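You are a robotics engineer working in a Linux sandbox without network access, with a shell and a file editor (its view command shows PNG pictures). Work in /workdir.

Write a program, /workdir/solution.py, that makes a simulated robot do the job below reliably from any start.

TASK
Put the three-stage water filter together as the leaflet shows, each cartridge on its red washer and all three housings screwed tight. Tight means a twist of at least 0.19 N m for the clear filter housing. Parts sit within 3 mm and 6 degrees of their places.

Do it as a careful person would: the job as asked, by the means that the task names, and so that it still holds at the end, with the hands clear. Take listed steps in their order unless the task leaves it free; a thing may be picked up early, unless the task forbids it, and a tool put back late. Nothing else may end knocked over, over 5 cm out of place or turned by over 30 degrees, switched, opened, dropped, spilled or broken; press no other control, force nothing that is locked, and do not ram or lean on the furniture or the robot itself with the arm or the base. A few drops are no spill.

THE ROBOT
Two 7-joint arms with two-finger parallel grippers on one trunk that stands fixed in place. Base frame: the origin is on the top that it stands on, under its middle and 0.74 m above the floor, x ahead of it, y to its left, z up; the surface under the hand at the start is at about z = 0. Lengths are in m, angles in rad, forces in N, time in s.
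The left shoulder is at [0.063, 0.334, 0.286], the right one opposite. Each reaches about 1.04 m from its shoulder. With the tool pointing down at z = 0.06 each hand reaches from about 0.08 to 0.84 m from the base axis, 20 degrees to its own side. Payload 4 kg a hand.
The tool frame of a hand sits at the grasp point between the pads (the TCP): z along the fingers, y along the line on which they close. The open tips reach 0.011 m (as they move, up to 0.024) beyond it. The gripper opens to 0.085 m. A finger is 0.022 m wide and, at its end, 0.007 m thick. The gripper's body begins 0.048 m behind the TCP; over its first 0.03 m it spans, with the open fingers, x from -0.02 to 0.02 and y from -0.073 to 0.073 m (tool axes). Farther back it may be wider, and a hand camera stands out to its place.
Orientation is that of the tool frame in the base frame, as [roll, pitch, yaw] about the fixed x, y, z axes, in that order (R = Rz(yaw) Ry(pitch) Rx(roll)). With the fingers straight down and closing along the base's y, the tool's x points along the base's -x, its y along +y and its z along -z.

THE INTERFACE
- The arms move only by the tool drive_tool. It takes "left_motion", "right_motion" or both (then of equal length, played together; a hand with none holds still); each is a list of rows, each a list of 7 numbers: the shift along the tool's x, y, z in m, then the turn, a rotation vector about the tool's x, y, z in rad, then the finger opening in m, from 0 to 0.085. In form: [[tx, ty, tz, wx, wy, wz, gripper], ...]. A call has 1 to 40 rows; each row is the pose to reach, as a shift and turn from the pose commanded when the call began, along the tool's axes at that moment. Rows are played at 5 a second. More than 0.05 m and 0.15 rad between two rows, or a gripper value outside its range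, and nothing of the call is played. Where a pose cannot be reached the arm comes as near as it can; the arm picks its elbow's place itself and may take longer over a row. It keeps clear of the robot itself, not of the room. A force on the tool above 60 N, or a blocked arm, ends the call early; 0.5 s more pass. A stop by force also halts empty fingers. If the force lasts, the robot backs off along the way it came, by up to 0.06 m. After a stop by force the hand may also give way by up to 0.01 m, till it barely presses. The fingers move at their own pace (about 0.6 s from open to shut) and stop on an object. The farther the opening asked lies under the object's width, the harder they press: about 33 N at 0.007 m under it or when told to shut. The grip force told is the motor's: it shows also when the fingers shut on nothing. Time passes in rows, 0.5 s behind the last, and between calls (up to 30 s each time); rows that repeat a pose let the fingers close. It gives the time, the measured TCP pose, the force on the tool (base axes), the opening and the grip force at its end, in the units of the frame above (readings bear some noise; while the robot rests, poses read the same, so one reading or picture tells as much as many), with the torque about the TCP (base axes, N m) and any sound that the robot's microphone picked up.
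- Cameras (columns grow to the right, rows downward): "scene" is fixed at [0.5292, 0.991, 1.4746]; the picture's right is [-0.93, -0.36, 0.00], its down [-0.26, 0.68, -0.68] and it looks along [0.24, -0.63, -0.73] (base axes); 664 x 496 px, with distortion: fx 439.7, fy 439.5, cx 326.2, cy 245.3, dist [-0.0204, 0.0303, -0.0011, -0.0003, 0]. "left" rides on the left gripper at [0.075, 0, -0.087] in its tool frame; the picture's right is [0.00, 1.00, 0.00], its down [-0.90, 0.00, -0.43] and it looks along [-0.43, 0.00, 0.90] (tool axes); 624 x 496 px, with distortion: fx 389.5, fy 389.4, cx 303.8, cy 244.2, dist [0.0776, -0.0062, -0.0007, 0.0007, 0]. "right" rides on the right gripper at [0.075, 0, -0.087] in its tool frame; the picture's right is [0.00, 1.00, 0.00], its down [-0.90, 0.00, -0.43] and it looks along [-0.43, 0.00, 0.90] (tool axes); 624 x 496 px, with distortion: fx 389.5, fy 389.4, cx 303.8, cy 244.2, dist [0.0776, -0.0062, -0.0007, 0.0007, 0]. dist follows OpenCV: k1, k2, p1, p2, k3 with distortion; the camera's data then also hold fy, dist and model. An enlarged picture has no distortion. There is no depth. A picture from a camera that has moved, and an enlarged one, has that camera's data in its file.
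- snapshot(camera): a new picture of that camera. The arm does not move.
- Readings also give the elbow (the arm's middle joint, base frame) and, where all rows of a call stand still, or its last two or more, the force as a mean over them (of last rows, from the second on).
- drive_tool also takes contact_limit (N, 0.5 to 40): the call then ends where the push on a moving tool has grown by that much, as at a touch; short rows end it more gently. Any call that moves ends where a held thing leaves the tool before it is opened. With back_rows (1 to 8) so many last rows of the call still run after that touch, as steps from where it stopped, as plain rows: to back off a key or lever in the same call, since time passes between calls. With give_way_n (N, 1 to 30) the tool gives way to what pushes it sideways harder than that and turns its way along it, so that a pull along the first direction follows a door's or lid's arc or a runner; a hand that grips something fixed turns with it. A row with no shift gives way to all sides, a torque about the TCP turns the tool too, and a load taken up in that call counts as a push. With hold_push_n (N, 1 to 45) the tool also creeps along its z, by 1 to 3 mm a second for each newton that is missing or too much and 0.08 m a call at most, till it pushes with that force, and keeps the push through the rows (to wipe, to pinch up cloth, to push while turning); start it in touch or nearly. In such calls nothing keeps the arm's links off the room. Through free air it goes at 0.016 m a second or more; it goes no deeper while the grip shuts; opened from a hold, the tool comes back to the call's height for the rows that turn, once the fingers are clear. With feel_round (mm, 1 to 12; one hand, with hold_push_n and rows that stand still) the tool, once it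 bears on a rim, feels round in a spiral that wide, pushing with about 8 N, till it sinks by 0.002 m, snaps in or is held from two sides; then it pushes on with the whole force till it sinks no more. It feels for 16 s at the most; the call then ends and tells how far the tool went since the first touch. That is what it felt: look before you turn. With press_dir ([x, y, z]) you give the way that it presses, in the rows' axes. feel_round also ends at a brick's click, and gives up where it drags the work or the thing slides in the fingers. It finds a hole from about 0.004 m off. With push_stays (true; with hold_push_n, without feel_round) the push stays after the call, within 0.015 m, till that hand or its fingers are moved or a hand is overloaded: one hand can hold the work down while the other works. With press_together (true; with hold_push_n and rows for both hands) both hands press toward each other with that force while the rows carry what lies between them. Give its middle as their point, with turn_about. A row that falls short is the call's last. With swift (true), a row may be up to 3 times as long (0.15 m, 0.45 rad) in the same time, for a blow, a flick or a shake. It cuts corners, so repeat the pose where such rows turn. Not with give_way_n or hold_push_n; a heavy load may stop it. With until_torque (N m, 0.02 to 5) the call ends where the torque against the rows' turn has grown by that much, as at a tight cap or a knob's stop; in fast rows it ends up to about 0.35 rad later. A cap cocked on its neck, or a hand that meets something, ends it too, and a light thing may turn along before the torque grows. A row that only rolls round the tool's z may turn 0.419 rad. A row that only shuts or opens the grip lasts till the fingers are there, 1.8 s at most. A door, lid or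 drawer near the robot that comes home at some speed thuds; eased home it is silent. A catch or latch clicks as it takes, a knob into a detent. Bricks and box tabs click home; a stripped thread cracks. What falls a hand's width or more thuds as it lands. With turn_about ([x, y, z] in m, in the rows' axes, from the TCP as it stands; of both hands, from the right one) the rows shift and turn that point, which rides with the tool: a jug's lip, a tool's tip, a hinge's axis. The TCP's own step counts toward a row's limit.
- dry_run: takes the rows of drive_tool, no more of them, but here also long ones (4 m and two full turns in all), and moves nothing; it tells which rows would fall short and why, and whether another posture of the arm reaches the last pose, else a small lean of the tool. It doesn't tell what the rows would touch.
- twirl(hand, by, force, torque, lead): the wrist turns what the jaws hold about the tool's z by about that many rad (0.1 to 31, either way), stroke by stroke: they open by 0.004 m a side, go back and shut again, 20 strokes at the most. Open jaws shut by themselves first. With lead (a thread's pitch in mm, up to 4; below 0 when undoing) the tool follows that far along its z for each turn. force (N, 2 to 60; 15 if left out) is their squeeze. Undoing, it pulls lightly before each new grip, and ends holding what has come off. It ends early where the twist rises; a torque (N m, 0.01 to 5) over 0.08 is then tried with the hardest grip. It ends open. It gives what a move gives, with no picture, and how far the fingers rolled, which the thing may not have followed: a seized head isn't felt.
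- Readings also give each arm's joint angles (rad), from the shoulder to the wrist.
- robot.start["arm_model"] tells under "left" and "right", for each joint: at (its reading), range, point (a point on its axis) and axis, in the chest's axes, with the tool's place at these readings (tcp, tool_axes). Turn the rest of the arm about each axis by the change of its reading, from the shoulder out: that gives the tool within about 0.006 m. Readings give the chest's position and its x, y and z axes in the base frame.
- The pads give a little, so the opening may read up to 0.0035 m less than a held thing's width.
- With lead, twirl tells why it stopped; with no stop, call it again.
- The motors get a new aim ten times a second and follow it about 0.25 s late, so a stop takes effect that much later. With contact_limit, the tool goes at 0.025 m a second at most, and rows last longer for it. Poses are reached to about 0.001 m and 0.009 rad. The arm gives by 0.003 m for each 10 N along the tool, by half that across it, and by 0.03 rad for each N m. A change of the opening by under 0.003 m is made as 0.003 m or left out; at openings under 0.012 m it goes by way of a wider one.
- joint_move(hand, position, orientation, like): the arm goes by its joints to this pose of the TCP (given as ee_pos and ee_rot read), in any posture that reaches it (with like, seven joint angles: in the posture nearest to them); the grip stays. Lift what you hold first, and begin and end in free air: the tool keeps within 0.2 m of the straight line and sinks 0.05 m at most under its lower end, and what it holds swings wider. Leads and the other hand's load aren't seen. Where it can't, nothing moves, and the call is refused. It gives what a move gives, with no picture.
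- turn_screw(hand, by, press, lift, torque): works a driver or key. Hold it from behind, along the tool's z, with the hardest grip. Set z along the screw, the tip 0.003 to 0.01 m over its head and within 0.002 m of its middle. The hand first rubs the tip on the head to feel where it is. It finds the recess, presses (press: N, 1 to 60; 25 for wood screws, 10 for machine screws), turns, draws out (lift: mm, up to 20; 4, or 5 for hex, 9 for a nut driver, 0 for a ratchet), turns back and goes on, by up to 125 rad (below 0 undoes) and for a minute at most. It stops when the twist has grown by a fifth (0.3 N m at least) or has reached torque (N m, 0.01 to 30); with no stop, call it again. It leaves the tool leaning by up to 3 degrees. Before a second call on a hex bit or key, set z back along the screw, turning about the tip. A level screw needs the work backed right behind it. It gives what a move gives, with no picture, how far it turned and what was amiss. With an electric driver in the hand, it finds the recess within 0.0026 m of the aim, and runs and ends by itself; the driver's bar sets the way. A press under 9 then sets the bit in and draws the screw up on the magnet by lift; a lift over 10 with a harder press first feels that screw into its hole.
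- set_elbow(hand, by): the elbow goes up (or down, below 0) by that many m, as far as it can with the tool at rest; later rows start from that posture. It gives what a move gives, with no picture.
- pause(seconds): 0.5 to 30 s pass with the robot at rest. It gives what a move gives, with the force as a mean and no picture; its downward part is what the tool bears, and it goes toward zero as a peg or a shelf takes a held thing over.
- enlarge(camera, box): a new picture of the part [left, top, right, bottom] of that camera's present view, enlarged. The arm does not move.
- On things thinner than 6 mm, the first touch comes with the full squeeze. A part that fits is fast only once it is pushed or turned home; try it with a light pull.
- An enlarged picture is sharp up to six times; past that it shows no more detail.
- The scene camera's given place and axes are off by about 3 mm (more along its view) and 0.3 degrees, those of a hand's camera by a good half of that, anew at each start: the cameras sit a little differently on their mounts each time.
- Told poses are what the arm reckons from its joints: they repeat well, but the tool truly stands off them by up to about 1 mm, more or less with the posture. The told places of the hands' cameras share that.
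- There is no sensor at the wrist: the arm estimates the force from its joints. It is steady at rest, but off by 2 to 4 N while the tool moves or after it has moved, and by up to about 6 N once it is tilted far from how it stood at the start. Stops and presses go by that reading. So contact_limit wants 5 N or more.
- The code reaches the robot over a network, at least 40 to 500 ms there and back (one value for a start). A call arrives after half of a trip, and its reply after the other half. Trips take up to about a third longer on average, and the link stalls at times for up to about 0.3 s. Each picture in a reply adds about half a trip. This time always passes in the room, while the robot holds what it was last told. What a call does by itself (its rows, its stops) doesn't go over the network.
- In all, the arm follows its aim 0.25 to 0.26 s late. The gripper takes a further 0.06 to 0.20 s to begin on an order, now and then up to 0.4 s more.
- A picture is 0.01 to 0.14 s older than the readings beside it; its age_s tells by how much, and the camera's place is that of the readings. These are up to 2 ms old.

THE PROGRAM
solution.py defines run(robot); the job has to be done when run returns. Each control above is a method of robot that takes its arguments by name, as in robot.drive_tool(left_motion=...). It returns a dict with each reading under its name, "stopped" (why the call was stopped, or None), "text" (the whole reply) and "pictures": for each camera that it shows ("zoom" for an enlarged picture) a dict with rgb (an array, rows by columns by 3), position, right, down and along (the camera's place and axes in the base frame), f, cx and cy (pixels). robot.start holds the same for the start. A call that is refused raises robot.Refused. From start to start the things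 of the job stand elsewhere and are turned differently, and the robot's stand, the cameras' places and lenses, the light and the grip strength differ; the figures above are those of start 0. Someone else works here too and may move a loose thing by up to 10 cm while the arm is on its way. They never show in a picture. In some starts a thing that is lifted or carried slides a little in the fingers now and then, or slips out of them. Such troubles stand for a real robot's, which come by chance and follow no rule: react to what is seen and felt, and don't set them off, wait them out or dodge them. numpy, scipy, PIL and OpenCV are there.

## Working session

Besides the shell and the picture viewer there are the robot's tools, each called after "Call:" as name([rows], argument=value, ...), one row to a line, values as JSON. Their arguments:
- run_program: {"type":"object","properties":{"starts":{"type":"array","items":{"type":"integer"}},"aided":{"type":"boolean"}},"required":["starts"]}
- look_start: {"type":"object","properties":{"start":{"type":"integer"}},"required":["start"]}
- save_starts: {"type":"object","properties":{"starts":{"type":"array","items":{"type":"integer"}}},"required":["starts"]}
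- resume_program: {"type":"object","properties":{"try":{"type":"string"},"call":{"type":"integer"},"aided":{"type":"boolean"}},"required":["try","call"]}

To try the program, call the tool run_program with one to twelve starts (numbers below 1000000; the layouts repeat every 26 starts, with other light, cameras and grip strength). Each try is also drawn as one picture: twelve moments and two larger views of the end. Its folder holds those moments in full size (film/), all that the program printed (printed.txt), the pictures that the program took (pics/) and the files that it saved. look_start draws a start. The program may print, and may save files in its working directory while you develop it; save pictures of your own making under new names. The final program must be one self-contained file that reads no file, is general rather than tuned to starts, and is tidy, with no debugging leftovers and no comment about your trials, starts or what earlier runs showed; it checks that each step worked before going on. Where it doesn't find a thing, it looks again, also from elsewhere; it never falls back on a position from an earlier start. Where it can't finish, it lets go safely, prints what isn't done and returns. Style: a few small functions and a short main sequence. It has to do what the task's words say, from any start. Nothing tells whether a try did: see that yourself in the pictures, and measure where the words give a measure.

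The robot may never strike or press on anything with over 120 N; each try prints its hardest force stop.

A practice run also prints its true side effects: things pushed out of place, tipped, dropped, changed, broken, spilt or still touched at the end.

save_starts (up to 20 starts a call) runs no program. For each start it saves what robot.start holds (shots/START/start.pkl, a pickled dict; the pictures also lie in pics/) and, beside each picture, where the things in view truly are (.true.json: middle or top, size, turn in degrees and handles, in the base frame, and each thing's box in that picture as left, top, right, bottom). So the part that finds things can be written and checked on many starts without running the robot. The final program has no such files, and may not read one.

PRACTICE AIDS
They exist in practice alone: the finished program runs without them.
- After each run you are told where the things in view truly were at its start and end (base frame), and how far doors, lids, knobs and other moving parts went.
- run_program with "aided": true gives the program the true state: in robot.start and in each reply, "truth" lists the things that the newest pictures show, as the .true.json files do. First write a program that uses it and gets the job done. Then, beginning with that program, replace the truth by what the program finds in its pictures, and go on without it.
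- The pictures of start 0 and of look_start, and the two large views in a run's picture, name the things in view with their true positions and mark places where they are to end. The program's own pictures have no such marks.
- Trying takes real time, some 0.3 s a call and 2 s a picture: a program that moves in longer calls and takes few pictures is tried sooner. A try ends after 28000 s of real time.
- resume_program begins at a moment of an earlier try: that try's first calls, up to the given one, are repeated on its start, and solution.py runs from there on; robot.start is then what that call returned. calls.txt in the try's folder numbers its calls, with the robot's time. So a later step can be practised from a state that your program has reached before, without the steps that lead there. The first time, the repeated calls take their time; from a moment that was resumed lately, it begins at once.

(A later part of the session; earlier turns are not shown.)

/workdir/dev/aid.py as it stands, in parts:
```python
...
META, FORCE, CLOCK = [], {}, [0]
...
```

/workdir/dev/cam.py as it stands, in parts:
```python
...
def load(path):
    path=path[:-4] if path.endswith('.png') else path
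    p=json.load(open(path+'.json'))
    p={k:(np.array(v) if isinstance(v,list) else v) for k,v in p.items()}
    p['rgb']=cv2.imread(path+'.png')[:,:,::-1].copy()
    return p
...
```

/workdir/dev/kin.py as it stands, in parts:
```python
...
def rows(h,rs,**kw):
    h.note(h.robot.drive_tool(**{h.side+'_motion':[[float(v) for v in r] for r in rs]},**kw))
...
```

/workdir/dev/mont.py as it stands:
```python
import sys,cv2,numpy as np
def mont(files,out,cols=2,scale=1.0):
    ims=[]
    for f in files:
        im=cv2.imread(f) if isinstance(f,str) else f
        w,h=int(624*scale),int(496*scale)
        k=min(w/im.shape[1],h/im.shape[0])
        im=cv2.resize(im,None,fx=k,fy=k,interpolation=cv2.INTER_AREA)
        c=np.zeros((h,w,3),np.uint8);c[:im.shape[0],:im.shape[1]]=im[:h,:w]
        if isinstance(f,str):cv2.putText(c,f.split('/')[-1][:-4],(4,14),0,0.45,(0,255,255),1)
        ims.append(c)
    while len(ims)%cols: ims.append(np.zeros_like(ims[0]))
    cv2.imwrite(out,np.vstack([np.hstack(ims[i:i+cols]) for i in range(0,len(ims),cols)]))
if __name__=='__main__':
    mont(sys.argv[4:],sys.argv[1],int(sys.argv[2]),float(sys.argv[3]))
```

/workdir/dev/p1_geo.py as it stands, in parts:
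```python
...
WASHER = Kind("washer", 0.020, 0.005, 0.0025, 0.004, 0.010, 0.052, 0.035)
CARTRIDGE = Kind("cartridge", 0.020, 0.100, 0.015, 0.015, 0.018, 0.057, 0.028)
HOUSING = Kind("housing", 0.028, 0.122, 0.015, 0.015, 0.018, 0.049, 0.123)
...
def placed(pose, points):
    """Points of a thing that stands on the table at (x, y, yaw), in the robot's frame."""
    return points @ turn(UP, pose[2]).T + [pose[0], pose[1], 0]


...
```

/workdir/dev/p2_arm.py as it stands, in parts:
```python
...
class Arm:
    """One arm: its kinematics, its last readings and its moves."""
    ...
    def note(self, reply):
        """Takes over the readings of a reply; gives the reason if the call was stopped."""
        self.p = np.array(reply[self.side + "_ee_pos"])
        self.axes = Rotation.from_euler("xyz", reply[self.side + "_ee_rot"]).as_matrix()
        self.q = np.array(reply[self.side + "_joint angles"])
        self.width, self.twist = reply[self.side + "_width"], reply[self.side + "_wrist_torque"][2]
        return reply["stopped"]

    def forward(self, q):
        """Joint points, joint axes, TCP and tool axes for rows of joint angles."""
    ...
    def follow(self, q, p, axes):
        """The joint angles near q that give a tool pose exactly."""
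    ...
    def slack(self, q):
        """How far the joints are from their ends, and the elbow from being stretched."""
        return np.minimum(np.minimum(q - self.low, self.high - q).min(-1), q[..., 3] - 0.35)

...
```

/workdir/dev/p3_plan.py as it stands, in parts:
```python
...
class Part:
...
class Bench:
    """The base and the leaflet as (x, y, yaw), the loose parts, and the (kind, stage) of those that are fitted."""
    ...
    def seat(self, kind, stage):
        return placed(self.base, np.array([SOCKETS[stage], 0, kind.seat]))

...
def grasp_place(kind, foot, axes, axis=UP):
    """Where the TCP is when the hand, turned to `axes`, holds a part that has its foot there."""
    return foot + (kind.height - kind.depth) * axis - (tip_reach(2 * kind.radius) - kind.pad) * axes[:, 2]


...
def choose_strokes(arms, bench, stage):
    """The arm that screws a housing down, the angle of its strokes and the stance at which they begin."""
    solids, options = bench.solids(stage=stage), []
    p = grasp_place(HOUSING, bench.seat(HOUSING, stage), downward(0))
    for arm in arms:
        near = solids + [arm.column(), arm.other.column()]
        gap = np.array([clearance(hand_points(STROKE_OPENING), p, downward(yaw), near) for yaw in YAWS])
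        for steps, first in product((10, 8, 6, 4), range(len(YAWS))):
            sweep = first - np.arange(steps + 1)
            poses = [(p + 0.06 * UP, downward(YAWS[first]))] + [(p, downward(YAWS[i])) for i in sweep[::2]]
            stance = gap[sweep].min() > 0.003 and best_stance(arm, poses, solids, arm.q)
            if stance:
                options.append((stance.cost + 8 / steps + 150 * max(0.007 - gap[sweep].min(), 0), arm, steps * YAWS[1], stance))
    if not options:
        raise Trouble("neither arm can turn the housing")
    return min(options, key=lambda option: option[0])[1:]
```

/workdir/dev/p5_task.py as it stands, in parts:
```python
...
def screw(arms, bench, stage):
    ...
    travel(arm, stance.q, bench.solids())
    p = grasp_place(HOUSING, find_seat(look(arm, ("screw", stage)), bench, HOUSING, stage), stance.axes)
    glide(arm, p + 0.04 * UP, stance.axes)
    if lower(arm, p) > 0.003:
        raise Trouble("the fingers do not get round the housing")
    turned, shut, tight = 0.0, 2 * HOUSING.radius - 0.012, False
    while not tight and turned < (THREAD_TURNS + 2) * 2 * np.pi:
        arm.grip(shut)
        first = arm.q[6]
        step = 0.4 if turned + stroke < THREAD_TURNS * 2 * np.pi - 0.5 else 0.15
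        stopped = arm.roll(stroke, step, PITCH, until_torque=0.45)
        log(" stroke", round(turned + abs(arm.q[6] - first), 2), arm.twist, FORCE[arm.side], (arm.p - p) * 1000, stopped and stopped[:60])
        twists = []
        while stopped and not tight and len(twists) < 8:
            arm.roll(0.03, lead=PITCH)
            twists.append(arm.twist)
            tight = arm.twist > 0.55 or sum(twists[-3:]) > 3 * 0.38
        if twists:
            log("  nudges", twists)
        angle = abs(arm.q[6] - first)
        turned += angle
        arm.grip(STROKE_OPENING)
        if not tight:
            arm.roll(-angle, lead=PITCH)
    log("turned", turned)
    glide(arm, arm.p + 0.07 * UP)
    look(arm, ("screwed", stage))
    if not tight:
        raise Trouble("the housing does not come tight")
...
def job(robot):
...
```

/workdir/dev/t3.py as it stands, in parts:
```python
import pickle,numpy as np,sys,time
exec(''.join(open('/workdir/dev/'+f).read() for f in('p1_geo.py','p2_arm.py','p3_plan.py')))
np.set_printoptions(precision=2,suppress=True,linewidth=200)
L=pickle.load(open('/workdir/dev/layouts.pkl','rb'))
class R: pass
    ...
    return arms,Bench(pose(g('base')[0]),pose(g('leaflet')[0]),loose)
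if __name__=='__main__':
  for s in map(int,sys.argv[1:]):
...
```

Call:
run_program(starts=[19,0,2,12,5,35], aided=true)

```text
start 19: the program ran to its end; ended at 218 s after 104 calls; force stops 0; side effects: none; picture: runs/018_start19/film.png
truly, at the start (base frame, m): water filter base middle [0.212, 0.218, 0.106], turned -92.0 degrees; red sealing washer middle [0.174, 0.586, 0.016], turned -93.0 degrees; red sealing washer middle [0.171, 0.516, 0.016], turned -93.0 degrees; red sealing washer middle [0.167, 0.446, 0.016], turned -93.0 degrees; white sediment cartridge middle [0.264, 0.512, 0.054], turned -93.0 degrees; black carbon cartridge middle [0.26, 0.442, 0.054], turned -93.0 degrees; orange resin cartridge middle [0.267, 0.582, 0.054], turned -93.0 degrees; clear filter housing middle [0.184, -0.06, 0.065], turned -96.0 degrees; clear filter housing middle [0.267, -0.131, 0.065], turned -96.0 degrees; clear filter housing middle [0.17, -0.184, 0.065], turned -96.0 degrees; rack crank middle [0.3, 0.79, 0.492], turned to 0.0 degrees (shut 0.0, open 1080.0); housing tray middle [0.222, -0.127, 0.007], turned -96.0 degrees; water filter leaflet middle [0.505, 0.32, 0.133], turned -94.0 degrees; cartridge tray middle [0.219, 0.514, 0.01], turned -93.0 degrees
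truly, at the end (base frame, m): water filter base middle [0.213, 0.219, 0.106], turned -92.0 degrees; red sealing washer middle [0.212, 0.159, 0.055], turned 152.0 degrees; red sealing washer middle [0.214, 0.244, 0.055], turned 129.0 degrees; red sealing washer middle [0.217, 0.329, 0.055], turned 178.0 degrees; white sediment cartridge middle [0.284, 0.473, 0.029], turned 42.0 degrees; black carbon cartridge middle [0.26, 0.442, 0.054], turned -93.0 degrees; orange resin cartridge middle [0.267, 0.582, 0.054], turned -93.0 degrees; clear filter housing middle [0.184, -0.06, 0.065], turned -96.0 degrees; clear filter housing middle [0.267, -0.131, 0.065], turned -96.0 degrees; clear filter housing middle [0.17, -0.184, 0.065], turned -96.0 degrees; cartridge tray middle [0.219, 0.514, 0.01], turned -93.0 degrees; water filter leaflet middle [0.505, 0.32, 0.133], turned -94.0 degrees; housing tray middle [0.222, -0.127, 0.007], turned -96.0 degrees
truly, parts that move: rack crank turns from 0 (shut) to 1080 (open) degrees: 0 at the start, 0 to 0 on the way, 0 at the end
t the tool; the commanded pose is now the measured one)

During handling of the above exception, another exception occurred:

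Traceback (most recent call last):
  File "solution.py", line 638, in run
    try: job(robot); log("DONE")
         ~~~^^^^^^^
  File "solution.py", line 580, in job
    log(arm.side, arm.width, arm.p, [(t["name"], t["centre"], t["tilt"]) for t in look(arm, ("trouble",))["truth"]])
                                                              ~^^^^^^^^
KeyError: 'tilt'

start 0: the program ran to its end; ended at 208 s after 144 calls; force stops 0; side effects: none; picture: runs/018_start0/film.png
truly, at the start (base frame, m): water filter base middle [0.348, -0.102, 0.106], turned 143.0 degrees; red sealing washer middle [0.671, -0.3, 0.016], turned 136.0 degrees; red sealing washer middle [0.62, -0.251, 0.016], turned 136.0 degrees; red sealing washer middle [0.569, -0.203, 0.016], turned 136.0 degrees; white sediment cartridge middle [0.556, -0.319, 0.054], turned 136.0 degrees; black carbon cartridge middle [0.505, -0.27, 0.054], turned 136.0 degrees; orange resin cartridge middle [0.606, -0.367, 0.054], turned 136.0 degrees; clear filter housing middle [0.202, 0.131, 0.065], turned 133.0 degrees; clear filter housing middle [0.094, 0.115, 0.065], turned 133.0 degrees; clear filter housing middle [0.118, 0.221, 0.065], turned 133.0 degrees; water filter leaflet middle [0.301, -0.33, 0.133], turned 133.0 degrees; cartridge tray middle [0.587, -0.286, 0.01], turned 136.0 degrees; rack crank middle [0.7, -0.558, 0.492], turned to 0.0 degrees (shut 0.0, open 1080.0)
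truly, at the end (base frame, m): water filter base middle [0.348, -0.103, 0.106], turned 142.0 degrees; white sediment cartridge middle [0.435, -0.171, 0.107], turned 76.0 degrees; black carbon cartridge middle [0.368, -0.118, 0.107], turned 152.0 degrees; orange resin cartridge middle [0.608, -0.362, 0.055], turned 136.0 degrees; clear filter housing middle [0.202, 0.131, 0.065], turned 133.0 degrees; clear filter housing middle [0.094, 0.115, 0.065], turned 133.0 degrees; clear filter housing middle [0.118, 0.221, 0.065], turned 133.0 degrees; cartridge tray middle [0.587, -0.286, 0.01], turned 136.0 degrees; water filter leaflet middle [0.301, -0.33, 0.133], turned 133.0 degrees; rack crank middle [0.7, -0.558, 0.492], turned to 0.0 degrees (shut 0.0, open 1080.0)
truly, parts that move: rack crank turns from 0 (shut) to 1080 (open) degrees: 0 at the start, 0 to 0 on the way, 0 at the end
t the tool; the commanded pose is now the measured one)

During handling of the above exception, another exception occurred:

Traceback (most recent call last):
  File "solution.py", line 638, in run
    try: job(robot); log("DONE")
         ~~~^^^^^^^
  File "solution.py", line 580, in job
    log(arm.side, arm.width, arm.p, [(t["name"], t["centre"], t["tilt"]) for t in look(arm, ("trouble",))["truth"]])
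                                                              ~^^^^^^^^
KeyError: 'tilt'

start 2: the program ran to its end; ended at 119 s after 75 calls; force stops 0; side effects: none; picture: runs/018_start2/film.png
truly, at the start (base frame, m): water filter base middle [0.241, -0.188, 0.106], turned 71.0 degrees; red sealing washer middle [0.164, 0.117, 0.016], turned -93.0 degrees; red sealing washer middle [0.161, 0.047, 0.016], turned -93.0 degrees; white sediment cartridge middle [0.257, 0.113, 0.054], turned -93.0 degrees; orange resin cartridge middle [0.26, 0.183, 0.054], turned -93.0 degrees; clear filter housing middle [0.201, -0.453, 0.065], turned -100.0 degrees; clear filter housing middle [0.279, -0.53, 0.065], turned -100.0 degrees; clear filter housing middle [0.179, -0.575, 0.065], turned -100.0 degrees; water filter leaflet middle [0.483, -0.156, 0.133], turned -96.0 degrees; housing tray middle [0.234, -0.522, 0.007], turned -100.0 degrees; rack crank middle [0.3, 0.39, 0.492], turned to 0.0 degrees (shut 0.0, open 1080.0); cartridge tray middle [0.212, 0.115, 0.01], turned -93.0 degrees
truly, at the end (base frame, m): water filter base middle [0.241, -0.188, 0.106], turned 71.0 degrees; red sealing washer middle [0.232, -0.212, 0.055], turned 177.0 degrees; red sealing washer middle [0.206, -0.292, 0.055], turned 119.0 degrees; white sediment cartridge middle [0.257, 0.113, 0.054], turned -93.0 degrees; black carbon cartridge middle [0.254, 0.043, 0.054], turned -93.0 degrees; orange resin cartridge middle [0.26, 0.183, 0.054], turned -93.0 degrees; clear filter housing middle [0.201, -0.453, 0.065], turned -100.0 degrees; clear filter housing middle [0.279, -0.53, 0.065], turned -100.0 degrees; clear filter housing middle [0.179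, -0.575, 0.065], turned -100.0 degrees; water filter leaflet middle [0.483, -0.156, 0.133], turned -96.0 degrees; housing tray middle [0.234, -0.522, 0.007], turned -100.0 degrees; cartridge tray middle [0.212, 0.115, 0.01], turned -93.0 degrees
truly, parts that move: rack crank turns from 0 (shut) to 1080 (open) degrees: 0 at the start, 0 to 0 on the way, 0 at the end
ons, key=lambda option: option[0])[1], solids)
    ~~~~~~~~~~~~^^^^^^^^^^^^^^^^^^^^^^^^^^^^^^^^^^^^^^^^^^^^^^^^^^^^^^^^^^^^
  File "solution.py", line 306, in follow_route
    for end in route(arm, goal, solids + [arm.column()] + arm.other.solids(arm.other.q)):
               ~~~~~^^^^^^^^^^^^^^^^^^^^^^^^^^^^^^^^^^^^^^^^^^^^^^^^^^^^^^^^^^^^^^^^^^^^
  File "solution.py", line 300, in route
    raise Trouble(f"no free way for the {arm.side} arm")
<run_path>.Trouble: no free way for the left arm

start 12: the program ran to its end; ended at 343 s after 263 calls; force stops 0; side effects: filter housing0 is still touched; picture: runs/018_start12/film.png
truly, at the start (base frame, m): water filter base middle [0.372, -0.018, 0.106], turned 90.0 degrees; red sealing washer middle [0.468, -0.385, 0.016], turned 90.0 degrees; red sealing washer middle [0.468, -0.315, 0.016], turned 90.0 degrees; red sealing washer middle [0.468, -0.245, 0.016], turned 90.0 degrees; white sediment cartridge middle [0.375, -0.315, 0.054], turned 90.0 degrees; black carbon cartridge middle [0.375, -0.245, 0.054], turned 90.0 degrees; orange resin cartridge middle [0.375, -0.385, 0.054], turned 90.0 degrees; clear filter housing middle [0.465, 0.233, 0.065], turned 90.0 degrees; clear filter housing middle [0.375, 0.295, 0.065], turned 90.0 degrees; clear filter housing middle [0.465, 0.357, 0.065], turned 90.0 degrees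; rack crank middle [0.3, -0.59, 0.492], turned to 0.0 degrees (shut 0.0, open 1080.0); cartridge tray middle [0.42, -0.315, 0.01], turned 90.0 degrees; housing tray middle [0.42, 0.295, 0.007], turned 90.0 degrees; water filter leaflet middle [0.177, 0.018, 0.133], turned 93.0 degrees
truly, at the end (base frame, m): water filter base middle [0.367, -0.016, 0.106], turned 91.0 degrees; red sealing washer middle [0.367, 0.044, 0.055], turned 62.0 degrees; red sealing washer middle [0.368, -0.041, 0.055], turned 136.0 degrees; red sealing washer middle [0.369, -0.126, 0.055], turned 122.0 degrees; white sediment cartridge middle [0.368, -0.127, 0.108], turned -179.0 degrees; black carbon cartridge middle [0.366, -0.041, 0.108], turned 91.0 degrees; orange resin cartridge middle [0.365, 0.044, 0.108], turned 46.0 degrees; clear filter housing middle [0.366, 0.044, 0.105], turned 92.0 degrees; clear filter housing middle [0.375, 0.295, 0.065], turned 90.0 degrees; clear filter housing middle [0.465, 0.357, 0.065], turned 90.0 degrees; water filter leaflet middle [0.177, 0.018, 0.133], turned 93.0 degrees; housing tray middle [0.42, 0.295, 0.007], turned 90.0 degrees; cartridge tray middle [0.42, -0.315, 0.01], turned 90.0 degrees
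truly, parts that move: rack crank turns from 0 (shut) to 1080 (open) degrees: 0 at the start, 0 to 0 on the way, 0 at the end
^^^^^^^^^^^^^^^^^^^^^^^^^^^^^^^^^^^^^^
  File "solution.py", line 193, in drive
    return self.note(self.robot.drive_tool(**{self.side + "_motion": rows}, **limits))
                     ~~~~~~~~~~~~~~~~~~~~~^^^^^^^^^^^^^^^^^^^^^^^^^^^^^^^^^^^^^^^^^^^
           ~~~~~~~~~~~~^^
Refused: the rows must be a list of 1 to 40 entries

start 5: the program ran to its end; ended at 572 s after 404 calls; force stops 0; side effects: none; picture: runs/018_start5/film.png
truly, at the start (base frame, m): water filter base middle [0.231, 0.22, 0.106], turned 76.0 degrees; red sealing washer middle [0.154, 0.589, 0.016], turned -90.0 degrees; red sealing washer middle [0.154, 0.519, 0.016], turned -90.0 degrees; red sealing washer middle [0.154, 0.449, 0.016], turned -90.0 degrees; white sediment cartridge middle [0.247, 0.519, 0.054], turned -90.0 degrees; black carbon cartridge middle [0.247, 0.449, 0.054], turned -90.0 degrees; orange resin cartridge middle [0.247, 0.589, 0.054], turned -90.0 degrees; clear filter housing middle [0.135, -0.033, 0.065], turned -90.0 degrees; clear filter housing middle [0.225, -0.095, 0.065], turned -90.0 degrees; clear filter housing middle [0.135, -0.157, 0.065], turned -90.0 degrees; rack crank middle [0.3, 0.79, 0.492], turned to 0.0 degrees (shut 0.0, open 1080.0); water filter leaflet middle [0.506, 0.249, 0.133], turned -98.0 degrees; cartridge tray middle [0.202, 0.519, 0.01], turned -90.0 degrees; housing tray middle [0.18, -0.095, 0.007], turned -90.0 degrees
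truly, at the end (base frame, m): water filter base middle [0.231, 0.22, 0.106], turned 76.0 degrees; red sealing washer middle [0.246, 0.277, 0.055], turned 91.0 degrees; red sealing washer middle [0.225, 0.195, 0.055], turned 148.0 degrees; red sealing washer middle [0.204, 0.114, 0.055], turned 166.0 degrees; white sediment cartridge middle [0.204, 0.113, 0.107], turned -177.0 degrees; black carbon cartridge middle [0.224, 0.195, 0.107], turned -180.0 degrees; orange resin cartridge middle [0.246, 0.278, 0.107], turned -134.0 degrees; clear filter housing middle [0.246, 0.278, 0.101], turned 180.0 degrees; clear filter housing middle [0.225, 0.196, 0.103], turned -38.0 degrees; clear filter housing middle [0.135, -0.157, 0.065], turned -90.0 degrees; rack crank middle [0.3, 0.79, 0.492], turned to 0.0 degrees (shut 0.0, open 1080.0); water filter leaflet middle [0.506, 0.249, 0.133], turned -98.0 degrees; housing tray middle [0.18, -0.095, 0.007], turned -90.0 degrees; cartridge tray middle [0.202, 0.519, 0.01], turned -90.0 degrees
truly, parts that move: rack crank turns from 0 (shut) to 1080 (open) degrees: 0 at the start, 0 to 0 on the way, 0 at the end
^^^^^^^^^^^^^^^^^^^^^^^^^^^^^^^^^^^^^^
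  File "solution.py", line 193, in drive
    return self.note(self.robot.drive_tool(**{self.side + "_motion": rows}, **limits))
                     ~~~~~~~~~~~~~~~~~~~~~^^^^^^^^^^^^^^^^^^^^^^^^^^^^^^^^^^^^^^^^^^^
           ~~~~~~~~~~~~^^
Refused: the rows must be a list of 1 to 40 entries

start 35: the program ran to its end; ended at 489 s after 278 calls; force stops 0; side effects: filter housing1 is still touched; picture: runs/018_start35/film.png
truly, at the start (base frame, m): water filter base middle [0.241, -0.194, 0.106], turned -105.0 degrees; red sealing washer middle [0.175, 0.187, 0.016], turned -90.0 degrees; red sealing washer middle [0.176, 0.117, 0.016], turned -90.0 degrees; red sealing washer middle [0.176, 0.047, 0.016], turned -90.0 degrees; white sediment cartridge middle [0.269, 0.118, 0.054], turned -90.0 degrees; black carbon cartridge middle [0.269, 0.048, 0.054], turned -90.0 degrees; orange resin cartridge middle [0.268, 0.188, 0.054], turned -90.0 degrees; clear filter housing middle [0.156, -0.447, 0.065], turned -93.0 degrees; clear filter housing middle [0.243, -0.513, 0.065], turned -93.0 degrees; clear filter housing middle [0.15, -0.571, 0.065], turned -93.0 degrees; water filter leaflet middle [0.512, -0.307, 0.133], turned -94.0 degrees; housing tray middle [0.198, -0.511, 0.007], turned -93.0 degrees; rack crank middle [0.3, 0.39, 0.492], turned to 0.0 degrees (shut 0.0, open 1080.0); cartridge tray middle [0.224, 0.118, 0.01], turned -90.0 degrees
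truly, at the end (base frame, m): water filter base middle [0.241, -0.194, 0.106], turned -105.0 degrees; red sealing washer middle [0.226, -0.251, 0.055], turned 102.0 degrees; red sealing washer middle [0.247, -0.171, 0.055], turned -166.0 degrees; white sediment cartridge middle [0.27, -0.088, 0.107], turned -165.0 degrees; black carbon cartridge middle [0.248, -0.17, 0.107], turned -89.0 degrees; orange resin cartridge middle [0.226, -0.252, 0.107], turned 15.0 degrees; clear filter housing middle [0.225, -0.252, 0.101], turned 12.0 degrees; clear filter housing middle [0.243, -0.513, 0.185], turned -92.0 degrees; clear filter housing middle [0.15, -0.571, 0.065], turned -93.0 degrees; housing tray middle [0.198, -0.511, 0.007], turned -93.0 degrees; water filter leaflet middle [0.512, -0.307, 0.133], turned -94.0 degrees; cartridge tray middle [0.224, 0.118, 0.01], turned -90.0 degrees
truly, parts that move: rack crank turns from 0 (shut) to 1080 (open) degrees: 0 at the start, 0 to 0 on the way, 0 at the end
ons, key=lambda option: option[0])[1], solids)
    ~~~~~~~~~~~~^^^^^^^^^^^^^^^^^^^^^^^^^^^^^^^^^^^^^^^^^^^^^^^^^^^^^^^^^^^^
  File "solution.py", line 306, in follow_route
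    for end in route(arm, goal, solids + [arm.column()] + arm.other.solids(arm.other.q)):
               ~~~~~^^^^^^^^^^^^^^^^^^^^^^^^^^^^^^^^^^^^^^^^^^^^^^^^^^^^^^^^^^^^^^^^^^^^
  File "solution.py", line 300, in route
    raise Trouble(f"no free way for the {arm.side} arm")
<run_path>.Trouble: no free way for the left arm
```

```bash
cd /workdir; for d in runs/018_*; do echo $d; grep -E "TROUBLE|felt|nudges|turned|DONE|Error|base changed|screwed|'screw'" $d/printed.txt | cut -c1-200; done
```

```text
runs/018_start0
86 felt [-0.0003 -0.0019  0.0017]
106 base changed [ 0.     -0.001  -0.0175]
207 TROUBLE the right hand was stopped (stopped in row 4 (right hand): the held thing left the tool; the commanded pose is now the measured one)
    try: job(robot); log("DONE")
KeyError: 'tilt'
runs/018_start12
46 felt [-0.0003 -0.0002  0.0011]
69 felt [-0.0002  0.0007  0.0023]
214 ('screw', 2) [([0.373, 0.042, 0.11], 60.0)]
runs/018_start19
105 felt [0.0005 0.0015 0.0076]
142 base changed [0.001 0.001 0.   ]
217 TROUBLE the left hand was stopped (stopped in row 4 (left hand): the held thing left the tool; the commanded pose is now the measured one)
    try: job(robot); log("DONE")
KeyError: 'tilt'
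runs/018_start2
112 felt [-0.0008  0.0018  0.0045]
117 TROUBLE no free way for the left arm
runs/018_start35
314 ('screw', 2) [([0.225, -0.252, 0.11], 12.0)]
455   nudges [0.16, 0.18, 0.16, 0.16, 0.13, 0.18, 0.17, 0.18]
468   nudges [0.24, 0.27, 0.31, 0.35, 0.39, 0.33, 0.74]
470 turned 15.671
471 ('screwed', 2) [([0.225, -0.252, 0.101], 12.0)]
486 TROUBLE no free way for the left arm
runs/018_start5
249 felt [-0.0001 -0.0021  0.0002]
294 ('screw', 2) [([0.246, 0.278, 0.11], -180.0)]
385   nudges [0.86]
386 turned 15.093
388 ('screwed', 2) [([0.246, 0.278, 0.101], 180.0)]
428 ('screw', 1) [([0.246, 0.278, 0.101], 180.0), ([0.225, 0.196, 0.11], 63.0)]
```

```bash
cd /workdir; for s in 19 0; do echo; grep -v '^ *$' runs/018_start$s/printed.txt | grep -B7 -m1 TROUBLE | cut -c1-170; tail -4 runs/018_start$s/calls.txt; done; echo; grep -A22 "('screw', 2)" runs/018_start12/printed.txt | cut -c1-170; echo;  grep -A32 "('screw', 1)" runs/018_start5/printed.txt | cut -c1-150|tail -22; grep -E "in hand|gripped" runs/018_start{19,0}/printed.txt | cut -c10-100
```

```text
172 gripped 0.0396 [0.0003 0.0001 0.0001]
185 load [(0, [0.086, 0.092])]
185 in hand [-0.0001 -0.0007 -0.    ] 0.0396
192 lowered washer 2 0.007 [ 0.0007 -0.0001  0.007 ]
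195 fitted [ 0.0011 -0.      0.    ]
195 == cartridge 0 left 30
215 gripped 0.0392 [-0.0001  0.0001 -0.0004]
217 TROUBLE the left hand was stopped (stopped in row 4 (left hand): the held thing left the tool; the commanded pose is now the measured one)
101 213.3 s drive_tool
102 214.8 s drive_tool
103 216.7 s drive_tool
104 217.3 s snapshot

182 gripped 0.0398 [ 0.0001  0.0007 -0.0003]
188 load [(0, [0.084, 0.185])]
188 in hand [-0.0019 -0.0004 -0.0002] 0.0398
192 lowered cartridge 1 -0.0004 [ 0.0002  0.0003 -0.0004]
195 fitted [0.0003 0.0004 0.    ]
195 == cartridge 2 right 10
206 gripped 0.0402 [-0.      0.0004  0.0003]
207 TROUBLE the right hand was stopped (stopped in row 4 (right hand): the held thing left the tool; the commanded pose is now the measured one)
141 204.6 s drive_tool
142 205.9 s drive_tool
143 207.3 s drive_tool
144 207.4 s snapshot

214 ('screw', 2) [([0.373, 0.042, 0.11], 60.0)]
220  stroke 0.85 0.03 [1.8 0.1 1.1] [1.2    0.2    0.0751] None
225  stroke 1.69 -0.02 [ 0.7 -0.7  1.8] [ 0.4    -0.4    -0.0249] None
230  stroke 2.81 -0.02 [0.2 0.5 2.7] [ 0.5     0.     -0.6249] None
236  stroke 3.91 0.11 [ 2.7 -1.6  1.3] [ 0.6    -0.3    -1.6249] None
242  stroke 4.91 -0.11 [-1.2  0.3  0.2] [ 0.6     0.3    -2.0249] None
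247  stroke 5.72 -0.01 [3.3 0.  0.3] [ 0.7     0.5    -2.0249] None
252  stroke 6.37 0.07 [ 7.7 -1.5  2.9] [ 0.5     0.5    -1.6249] None
258  stroke 6.88 0.03 [ 7.  -0.4  1.6] [ 0.1     0.7    -1.4249] None
263  stroke 7.28 -0.06 [8.7 0.3 3.6] [-1.2     0.9    -0.9249] None
269  stroke 7.61 0.04 [10.4 -0.9  4.4] [-2.1     1.4    -0.0249] None
274  stroke 7.88 -0.04 [11.4 -4.5  6.7] [-3.1     0.4     0.4751] None
278  stroke 8.1 0.09 [11.6 -1.5  7.3] [-4.3     0.3     1.2751] None
283  stroke 8.26 -0.14 [11.1 -0.4  9.3] [-5.3     1.4     1.5751] None
288  stroke 8.39 -0.1 [10.5 -1.   7.1] [-6.3     0.5     1.1751] None
293  stroke 8.49 -0.18 [10.2 -3.7  9.8] [-7.7     0.      1.6751] None
298  stroke 8.57 0.02 [10.4 -5.5  7.9] [-7.9    -0.6     1.4751] None
302  stroke 8.63 -0.05 [10.6 -5.4 10.5] [-9.4    -1.      1.7751] None
307  stroke 8.68 -0.1 [11.1 -5.6  8.6] [-10.6     -0.3      1.4751] None
312  stroke 8.71 -0.01 [12.  -7.8  9.6] [-12.1     -1.4      2.6751] None
317  stroke 8.74 -0.11 [ 9.8 -6.3 11. ] [-13.3     -1.1      2.1751] None
322  stroke 8.75 0.01 [10.9 -7.9 10.3] [-14.4     -1.1      2.3751] None
326  stroke 8.76 -0.07 [11.4 -7.8 12. ] [-15.      -1.4      2.6751] None

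490  stroke 9.01 0.02 [-0.1  0.3 -0.7] [ 0.548   0.2574 -2.2249] None
494  stroke 9.22 -0.11 [-1.4 -0.4 -1.2] [ 0.448   0.2574 -2.4249] None
498  stroke 9.41 0.04 [ 1.9 -2.3  2.6] [ 0.748   0.0574 -1.4249] None
502  stroke 9.58 -0.04 [ 1.3 -1.4  1. ] [ 0.548   0.4574 -2.0249] None
507  stroke 9.74 -0.04 [-1.3 -0.3 -0.8] [ 0.748   0.3574 -2.1249] None
511  stroke 9.88 -0.01 [-1.2  0.5 -0.3] [ 0.348  -0.2426 -2.0249] None
515  stroke 10.01 -0.04 [ 1.8 -1.6 -0.7] [ 0.748   0.4574 -2.2249] None
518  stroke 10.12 0.05 [ 2.  -1.7  2.7] [ 0.848   0.3574 -1.3249] None
523  stroke 10.21 0.01 [ 1.3 -2.4  2.4] [ 0.748   0.0574 -1.6249] None
527  stroke 10.29 -0.07 [ 0.2 -0.9  1.6] [ 0.448   0.0574 -1.6249] None
531  stroke 10.36 0.06 [-0.3 -1.3  0.4] [ 1.048   0.5574 -2.0249] None
535  stroke 10.41 0.1 [ 0.1 -2.1  1.2] [ 0.548   0.2574 -1.8249] None
539  stroke 10.46 -0.04 [ 0.8 -1.7  1.1] [ 0.448   0.2574 -1.8249] None
543  stroke 10.51 -0.01 [ 0.5 -1.2 -0.2] [ 0.248   0.0574 -2.0249] None
547  stroke 10.55 0.12 [-2.1 -2.2  0.9] [ 0.248  -0.1426 -2.2249] None
551  stroke 10.58 0.05 [ 0.  -1.7  1.4] [ 0.348   0.0574 -1.8249] None
555  stroke 10.61 -0.08 [ 1.3 -0.8 -0.4] [ 0.448   0.0574 -2.4249] None
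558  stroke 10.63 -0.07 [ 2.3 -1.3 -0.4] [ 0.448  -0.1426 -2.1249] None
562  stroke 10.64 -0.01 [0.1 0.5 0. ] [ 0.548  -0.3426 -1.8249] None
566  stroke 10.65 0.12 [-1.2 -3.2  2.6] [ 0.248  -0.1426 -1.5249] None
571  stroke 10.65 -0.11 [-0.1 -2.1  1.1] [ 0.448   0.0574 -1.8249] None
572 pening] for a in angles], **limits)
start19/printed.txt:72 gripped 0.04 [ 0.      0.0004 -0.0003]
start19/printed.txt:81 in hand [-0.0005 -0.0009 -0.0004] 0.04
start19/printed.txt:129 gripped 0.0385 [ 0.0003 -0.      0.0001]
start19/printed.txt:142 in hand [-0.0005  0.0002  0.0002] 0.0381
start19/printed.txt:172 gripped 0.0396 [0.0003 0.0001 0.0001]
start19/printed.txt:185 in hand [-0.0001 -0.0007 -0.    ] 0.0396
start19/printed.txt:215 gripped 0.0392 [-0.0001  0.0001 -0.0004]
start0/printed.txt:59 gripped 0.0386 [0.0003 0.0001 0.    ]
start0/printed.txt:64 in hand [-0.0002 -0.0003 -0.0001] 0.0386
start0/printed.txt:98 gripped 0.0386 [0.0005 0.0001 0.0011]
start0/printed.txt:106 in hand [-0.0004 -0.0002 -0.0011] 0.0386
start0/printed.txt:129 gripped 0.0398 [ 0.0002  0.0005 -0.0001]
start0/printed.txt:140 in hand [ 0.0005 -0.0007 -0.0005] 0.0398
start0/printed.txt:157 gripped 0.0402 [-0.0004  0.0002  0.0003]
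start0/printed.txt:166 in hand [-0.0013  0.0003 -0.0003] 0.0402
start0/printed.txt:182 gripped 0.0398 [ 0.0001  0.0007 -0.0003]
start0/printed.txt:188 in hand [-0.0019 -0.0004 -0.0002] 0.0398
start0/printed.txt:206 gripped 0.0402 [-0.      0.0004  0.0003]
```

```bash
cd /workdir; python3 - <<'E'
import sys,glob;sys.path.insert(0,'dev')
from mont import mont
fs=[]
for s in(19,0):
    f=sorted(glob.glob(f'runs/018_start{s}/pics/*.png'),key=lambda f:int(f.split('/')[-1].split('_')[0]));fs+=f[-2:]
    fs+=sorted(glob.glob(f'runs/018_start{s}/film/*'))[-1:]
print(fs);mont(fs,'view/m.jpg',3,0.8)
E
```

```text
['runs/018_start19/pics/124_left.png', 'runs/018_start19/pics/129_left.png', 'runs/018_start19/film/11_218s.png', 'runs/018_start0/pics/164_right.png', 'runs/018_start0/pics/169_left.png', 'runs/018_start0/film/11_208s.png']
```

View /workdir/view/m.jpg

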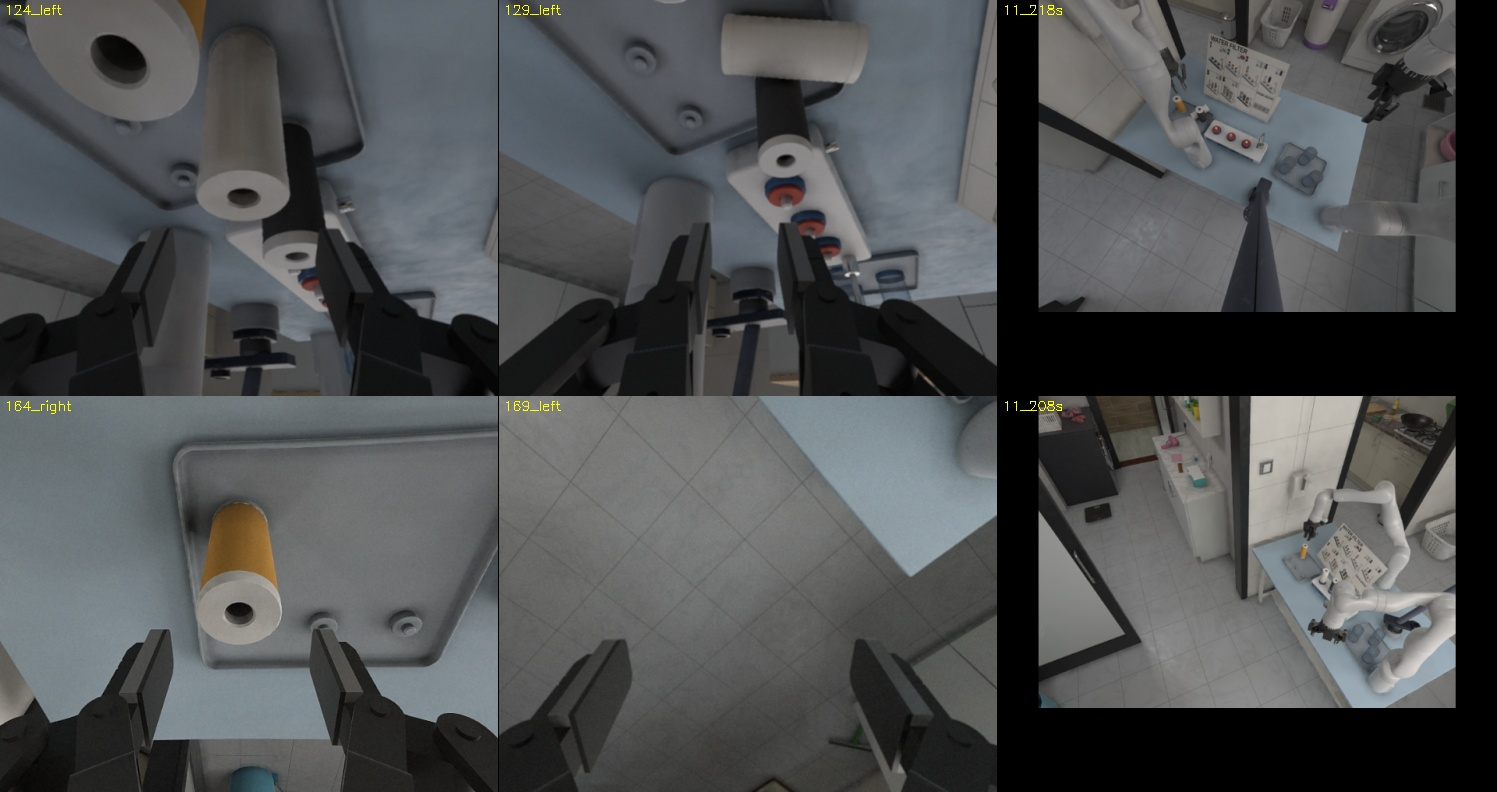

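```bash
cd /workdir/dev
cat > mock.py <<'E'
import pickle,sys,time,traceback
import numpy as np
SRC=''.join(open('/workdir/dev/'+f).read() for f in('p1_geo.py','p2_arm.py','p3_plan.py','p5_task.py'))
exec(SRC)
np.set_printoptions(precision=3,suppress=True,linewidth=200)
L=pickle.load(open('/workdir/dev/layouts.pkl','rb'))
def world(s,jit=None):
    T=L[s%26];g=lambda k:[t for t in T if k in t['name']]
    pose=lambda t:np.array([*t['centre'][:2],np.radians(t['yaw'])])+(0 if jit is None else jit.uniform(-1,1,3)*[.015,.008,.08])
    w=pose(g('white sed')[0]);loose=[]
    for x,c in((0,'white'),(0.07,'black'),(-0.07,'orange')):
        loose+=[Part(CARTRIDGE,placed(w,np.array([x,0,0.004])),c),Part(WASHER,placed(w,np.array([x,-0.093,0.013])))]
    h=pose(g('housing tray')[0])
    for x,y in((-0.062,-0.045),(0.062,-0.045),(0,0.045)):loose.append(Part(HOUSING,placed(h,np.array([x,y,0.004]))))
    return Bench(pose(g('base')[0]),pose(g('leaflet')[0]),loose)
class Mock:
    class Refused(Exception):pass
    def __init__(s,n):
        s.start=pickle.load(open(f'/workdir/shots/{n%26}/start.pkl','rb'));s.bench=world(n,np.random.default_rng(n) if n>=26 else None)
        s.k={k:Arm(s,k) for k in('left','right')};s.t=0;s.calls=0;s.turned=0;s.warn=[];s.w={k:0.085 for k in s.k}
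        for a in s.k.values():a.q=a.follow(a.q,a.p,a.axes)
    def reply(s,stopped=None):
        r={'stopped':stopped};s.calls+=1;s.t+=0.7
        for k,a in s.k.items():
            _,_,p,ax=(v[0] for v in a.forward(a.q))
            r.update({k+'_ee_pos':p,k+'_ee_rot':Rotation.from_matrix(ax).as_euler('xyz'),k+'_joint angles':a.q,k+'_width':s.w[k],k+'_wrist_torque':[0,0,0.7 if s.turned>18.8 else .1],k+'_force':[0,0,0]})
        return r
    def joint_move(s,hand,position,orientation,like):
        a=s.k[hand];s.t+=np.abs(a.q-like).max()/0.45;a.q=np.array(like);s.turned=0;return s.reply()
    def drive_tool(s,left_motion=None,right_motion=None,**kw):
        k='left' if left_motion else 'right';rows=np.array(left_motion or right_motion);a=s.k[k]
        assert 1<=len(rows)<=40
        _,_,p,ax=(v[0] for v in a.forward(a.q))
        for r in rows:
            a.q=a.follow(a.q,p+ax@r[:3],ax@Rotation.from_rotvec(r[3:6]).as_matrix());s.t+=0.2
            if a.slack(a.q)<-0.0:s.warn.append(f'limit {k} {a.q.round(2)}')
        o=rows[-1,6];s.w[k]=o+0.012 if min(abs(o-0.028),abs(o-0.044))<1e-6 else o
        if 'until_torque' in kw:
            s.turned+=rows[-1,5]
            if s.turned>18.8:return s.reply('torque')
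        return s.reply()
LOG=[]
def log(*a):LOG.append(' '.join(map(str,a)))
def look(arm,tag):return arm.robot
def find_base(v):return v[0].bench.base
def find_bench(v):return v[0].bench
def find_part(v,part):return part.foot
def find_seat(v,bench,kind,stage):return bench.seat(kind,stage)
def find_load(v,arm,part):return arm.p-grasp_place(part.kind,0,arm.axes)
def check_fitted(*a):pass
if __name__=='__main__':
  for n in map(int,sys.argv[1:]):
    m=Mock(n);t=time.time();LOG.clear()
    try:job(m);res='ok'
    except Exception as e:res='FAIL '+str([l for l in LOG if l.startswith(('==','TROU','screw'))][-2:])+' '+traceback.format_exc().splitlines()[-1]
    print(n,res,f'sim {m.t:.0f}s calls {m.calls} cpu {time.time()-t:.0f}s',m.warn[:1],flush=True)
E
python3 - <<'E'
s=open('p5_task.py').read()
s=s.replace("        first = arm.q[6]\n","")
s=s.replace('round(turned + abs(arm.q[6] - first), 2), arm.twist, FORCE[arm.side], (arm.p - p) * 1000,','round(turned, 2), arm.twist, arm.q, ((arm.p - p) * 1000).round(1),')
s=s.replace("        angle = abs(arm.q[6] - first)\n","        angle = Rotation.from_matrix(stance.axes.T @ arm.axes).as_rotvec()[2] if stopped else stroke\n")
s=s.replace('''                    for arm in arms:
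                        log(arm.side, arm.width, arm.p, [(t["name"], t["centre"], t["tilt"]) for t in look(arm, ("trouble",))["truth"]])
''','')
open('p5_task.py','w').write(s)
E
par(){ (python3 mock.py $(seq $1 2 $2) > /tmp/a.txt 2>&1 & python3 mock.py $(seq $(($1+1)) 2 $2) > /tmp/b.txt 2>&1; wait); sort -n /tmp/a.txt /tmp/b.txt; }; export OMP_NUM_THREADS=1; par 0 25 | cut -c1-250
```

```text
0 ok sim 434s calls 289 cpu 8s []
1 FAIL ['== washer 1 right 20', 'TROUBLE no free way for the left arm'] Trouble: no free way for the left arm sim 48s calls 31 cpu 6s ['limit right [ 1.5  -0.92  0.73  1.73  0.66  2.09  0.62]']
2 FAIL ['== washer 2 right -20', 'TROUBLE no free way for the left arm'] Trouble: no free way for the left arm sim 79s calls 50 cpu 6s []
3 FAIL ['== housing 0 right 10', 'TROUBLE no free way for the left arm'] Trouble: no free way for the left arm sim 395s calls 250 cpu 13s []
4 FAIL ['== housing 0 right 10', 'TROUBLE no free way for the left arm'] Trouble: no free way for the left arm sim 403s calls 255 cpu 15s []
5 ok sim 503s calls 317 cpu 21s []
6 FAIL ['== housing 0 right 10', 'TROUBLE no free way for the left arm'] Trouble: no free way for the left arm sim 411s calls 259 cpu 13s []
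7 ok sim 478s calls 300 cpu 12s []
8 FAIL ['== housing 0 right 10', 'TROUBLE no free way for the left arm'] Trouble: no free way for the left arm sim 401s calls 255 cpu 13s []
9 FAIL ['== housing 0 right 10', 'TROUBLE no free way for the left arm'] Trouble: no free way for the left arm sim 399s calls 253 cpu 13s ['limit right [ 1.5  -0.9   0.73  1.74  0.63  2.06  0.58]']
10 FAIL ['== housing 1 right 20', 'TROUBLE no free way for the left arm'] Trouble: no free way for the left arm sim 293s calls 188 cpu 14s []
11 FAIL ['== housing 0 right 20', 'TROUBLE no free way for the left arm'] Trouble: no free way for the left arm sim 391s calls 252 cpu 16s []
12 ok sim 420s calls 280 cpu 7s []
13 FAIL ['== housing 0 right 10', 'TROUBLE no free way for the left arm'] Trouble: no free way for the left arm sim 410s calls 259 cpu 16s []
14 FAIL ['== housing 0 right 20', 'TROUBLE no free way for the left arm'] Trouble: no free way for the left arm sim 399s calls 254 cpu 18s []
15 FAIL ['== housing 0 right 10', 'TROUBLE no free way for the left arm'] Trouble: no free way for the left arm sim 408s calls 258 cpu 20s []
16 FAIL ['== housing 0 right 10', 'TROUBLE no free way for the left arm'] Trouble: no free way for the left arm sim 397s calls 249 cpu 14s ['limit right [ 1.51 -0.94  0.73  1.72  0.68  2.1   0.63]']
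17 FAIL ['== housing 0 right 10', 'TROUBLE no free way for the left arm'] Trouble: no free way for the left arm sim 389s calls 246 cpu 15s ['limit right [ 1.49 -0.91  0.73  1.74  0.64  2.07  0.6 ]']
18 ok sim 480s calls 299 cpu 13s []
19 ok sim 484s calls 297 cpu 14s []
20 FAIL ['== housing 0 right 10', 'TROUBLE no free way for the left arm'] Trouble: no free way for the left arm sim 400s calls 255 cpu 17s []
21 ok sim 469s calls 300 cpu 13s []
22 FAIL ['== housing 0 right 0', 'TROUBLE no free way for the left arm'] Trouble: no free way for the left arm sim 392s calls 250 cpu 15s ['limit right [-1.51  0.92 -2.44  1.75  0.63  2.09 -1.01]']
23 FAIL ['== housing 0 right 20', 'TROUBLE no free way for the left arm'] Trouble: no free way for the left arm sim 403s calls 256 cpu 16s []
24 FAIL ['== housing 0 right 10', 'TROUBLE no free way for the left arm'] Trouble: no free way for the left arm sim 430s calls 283 cpu 13s []
25 ok sim 494s calls 321 cpu 12s []
```

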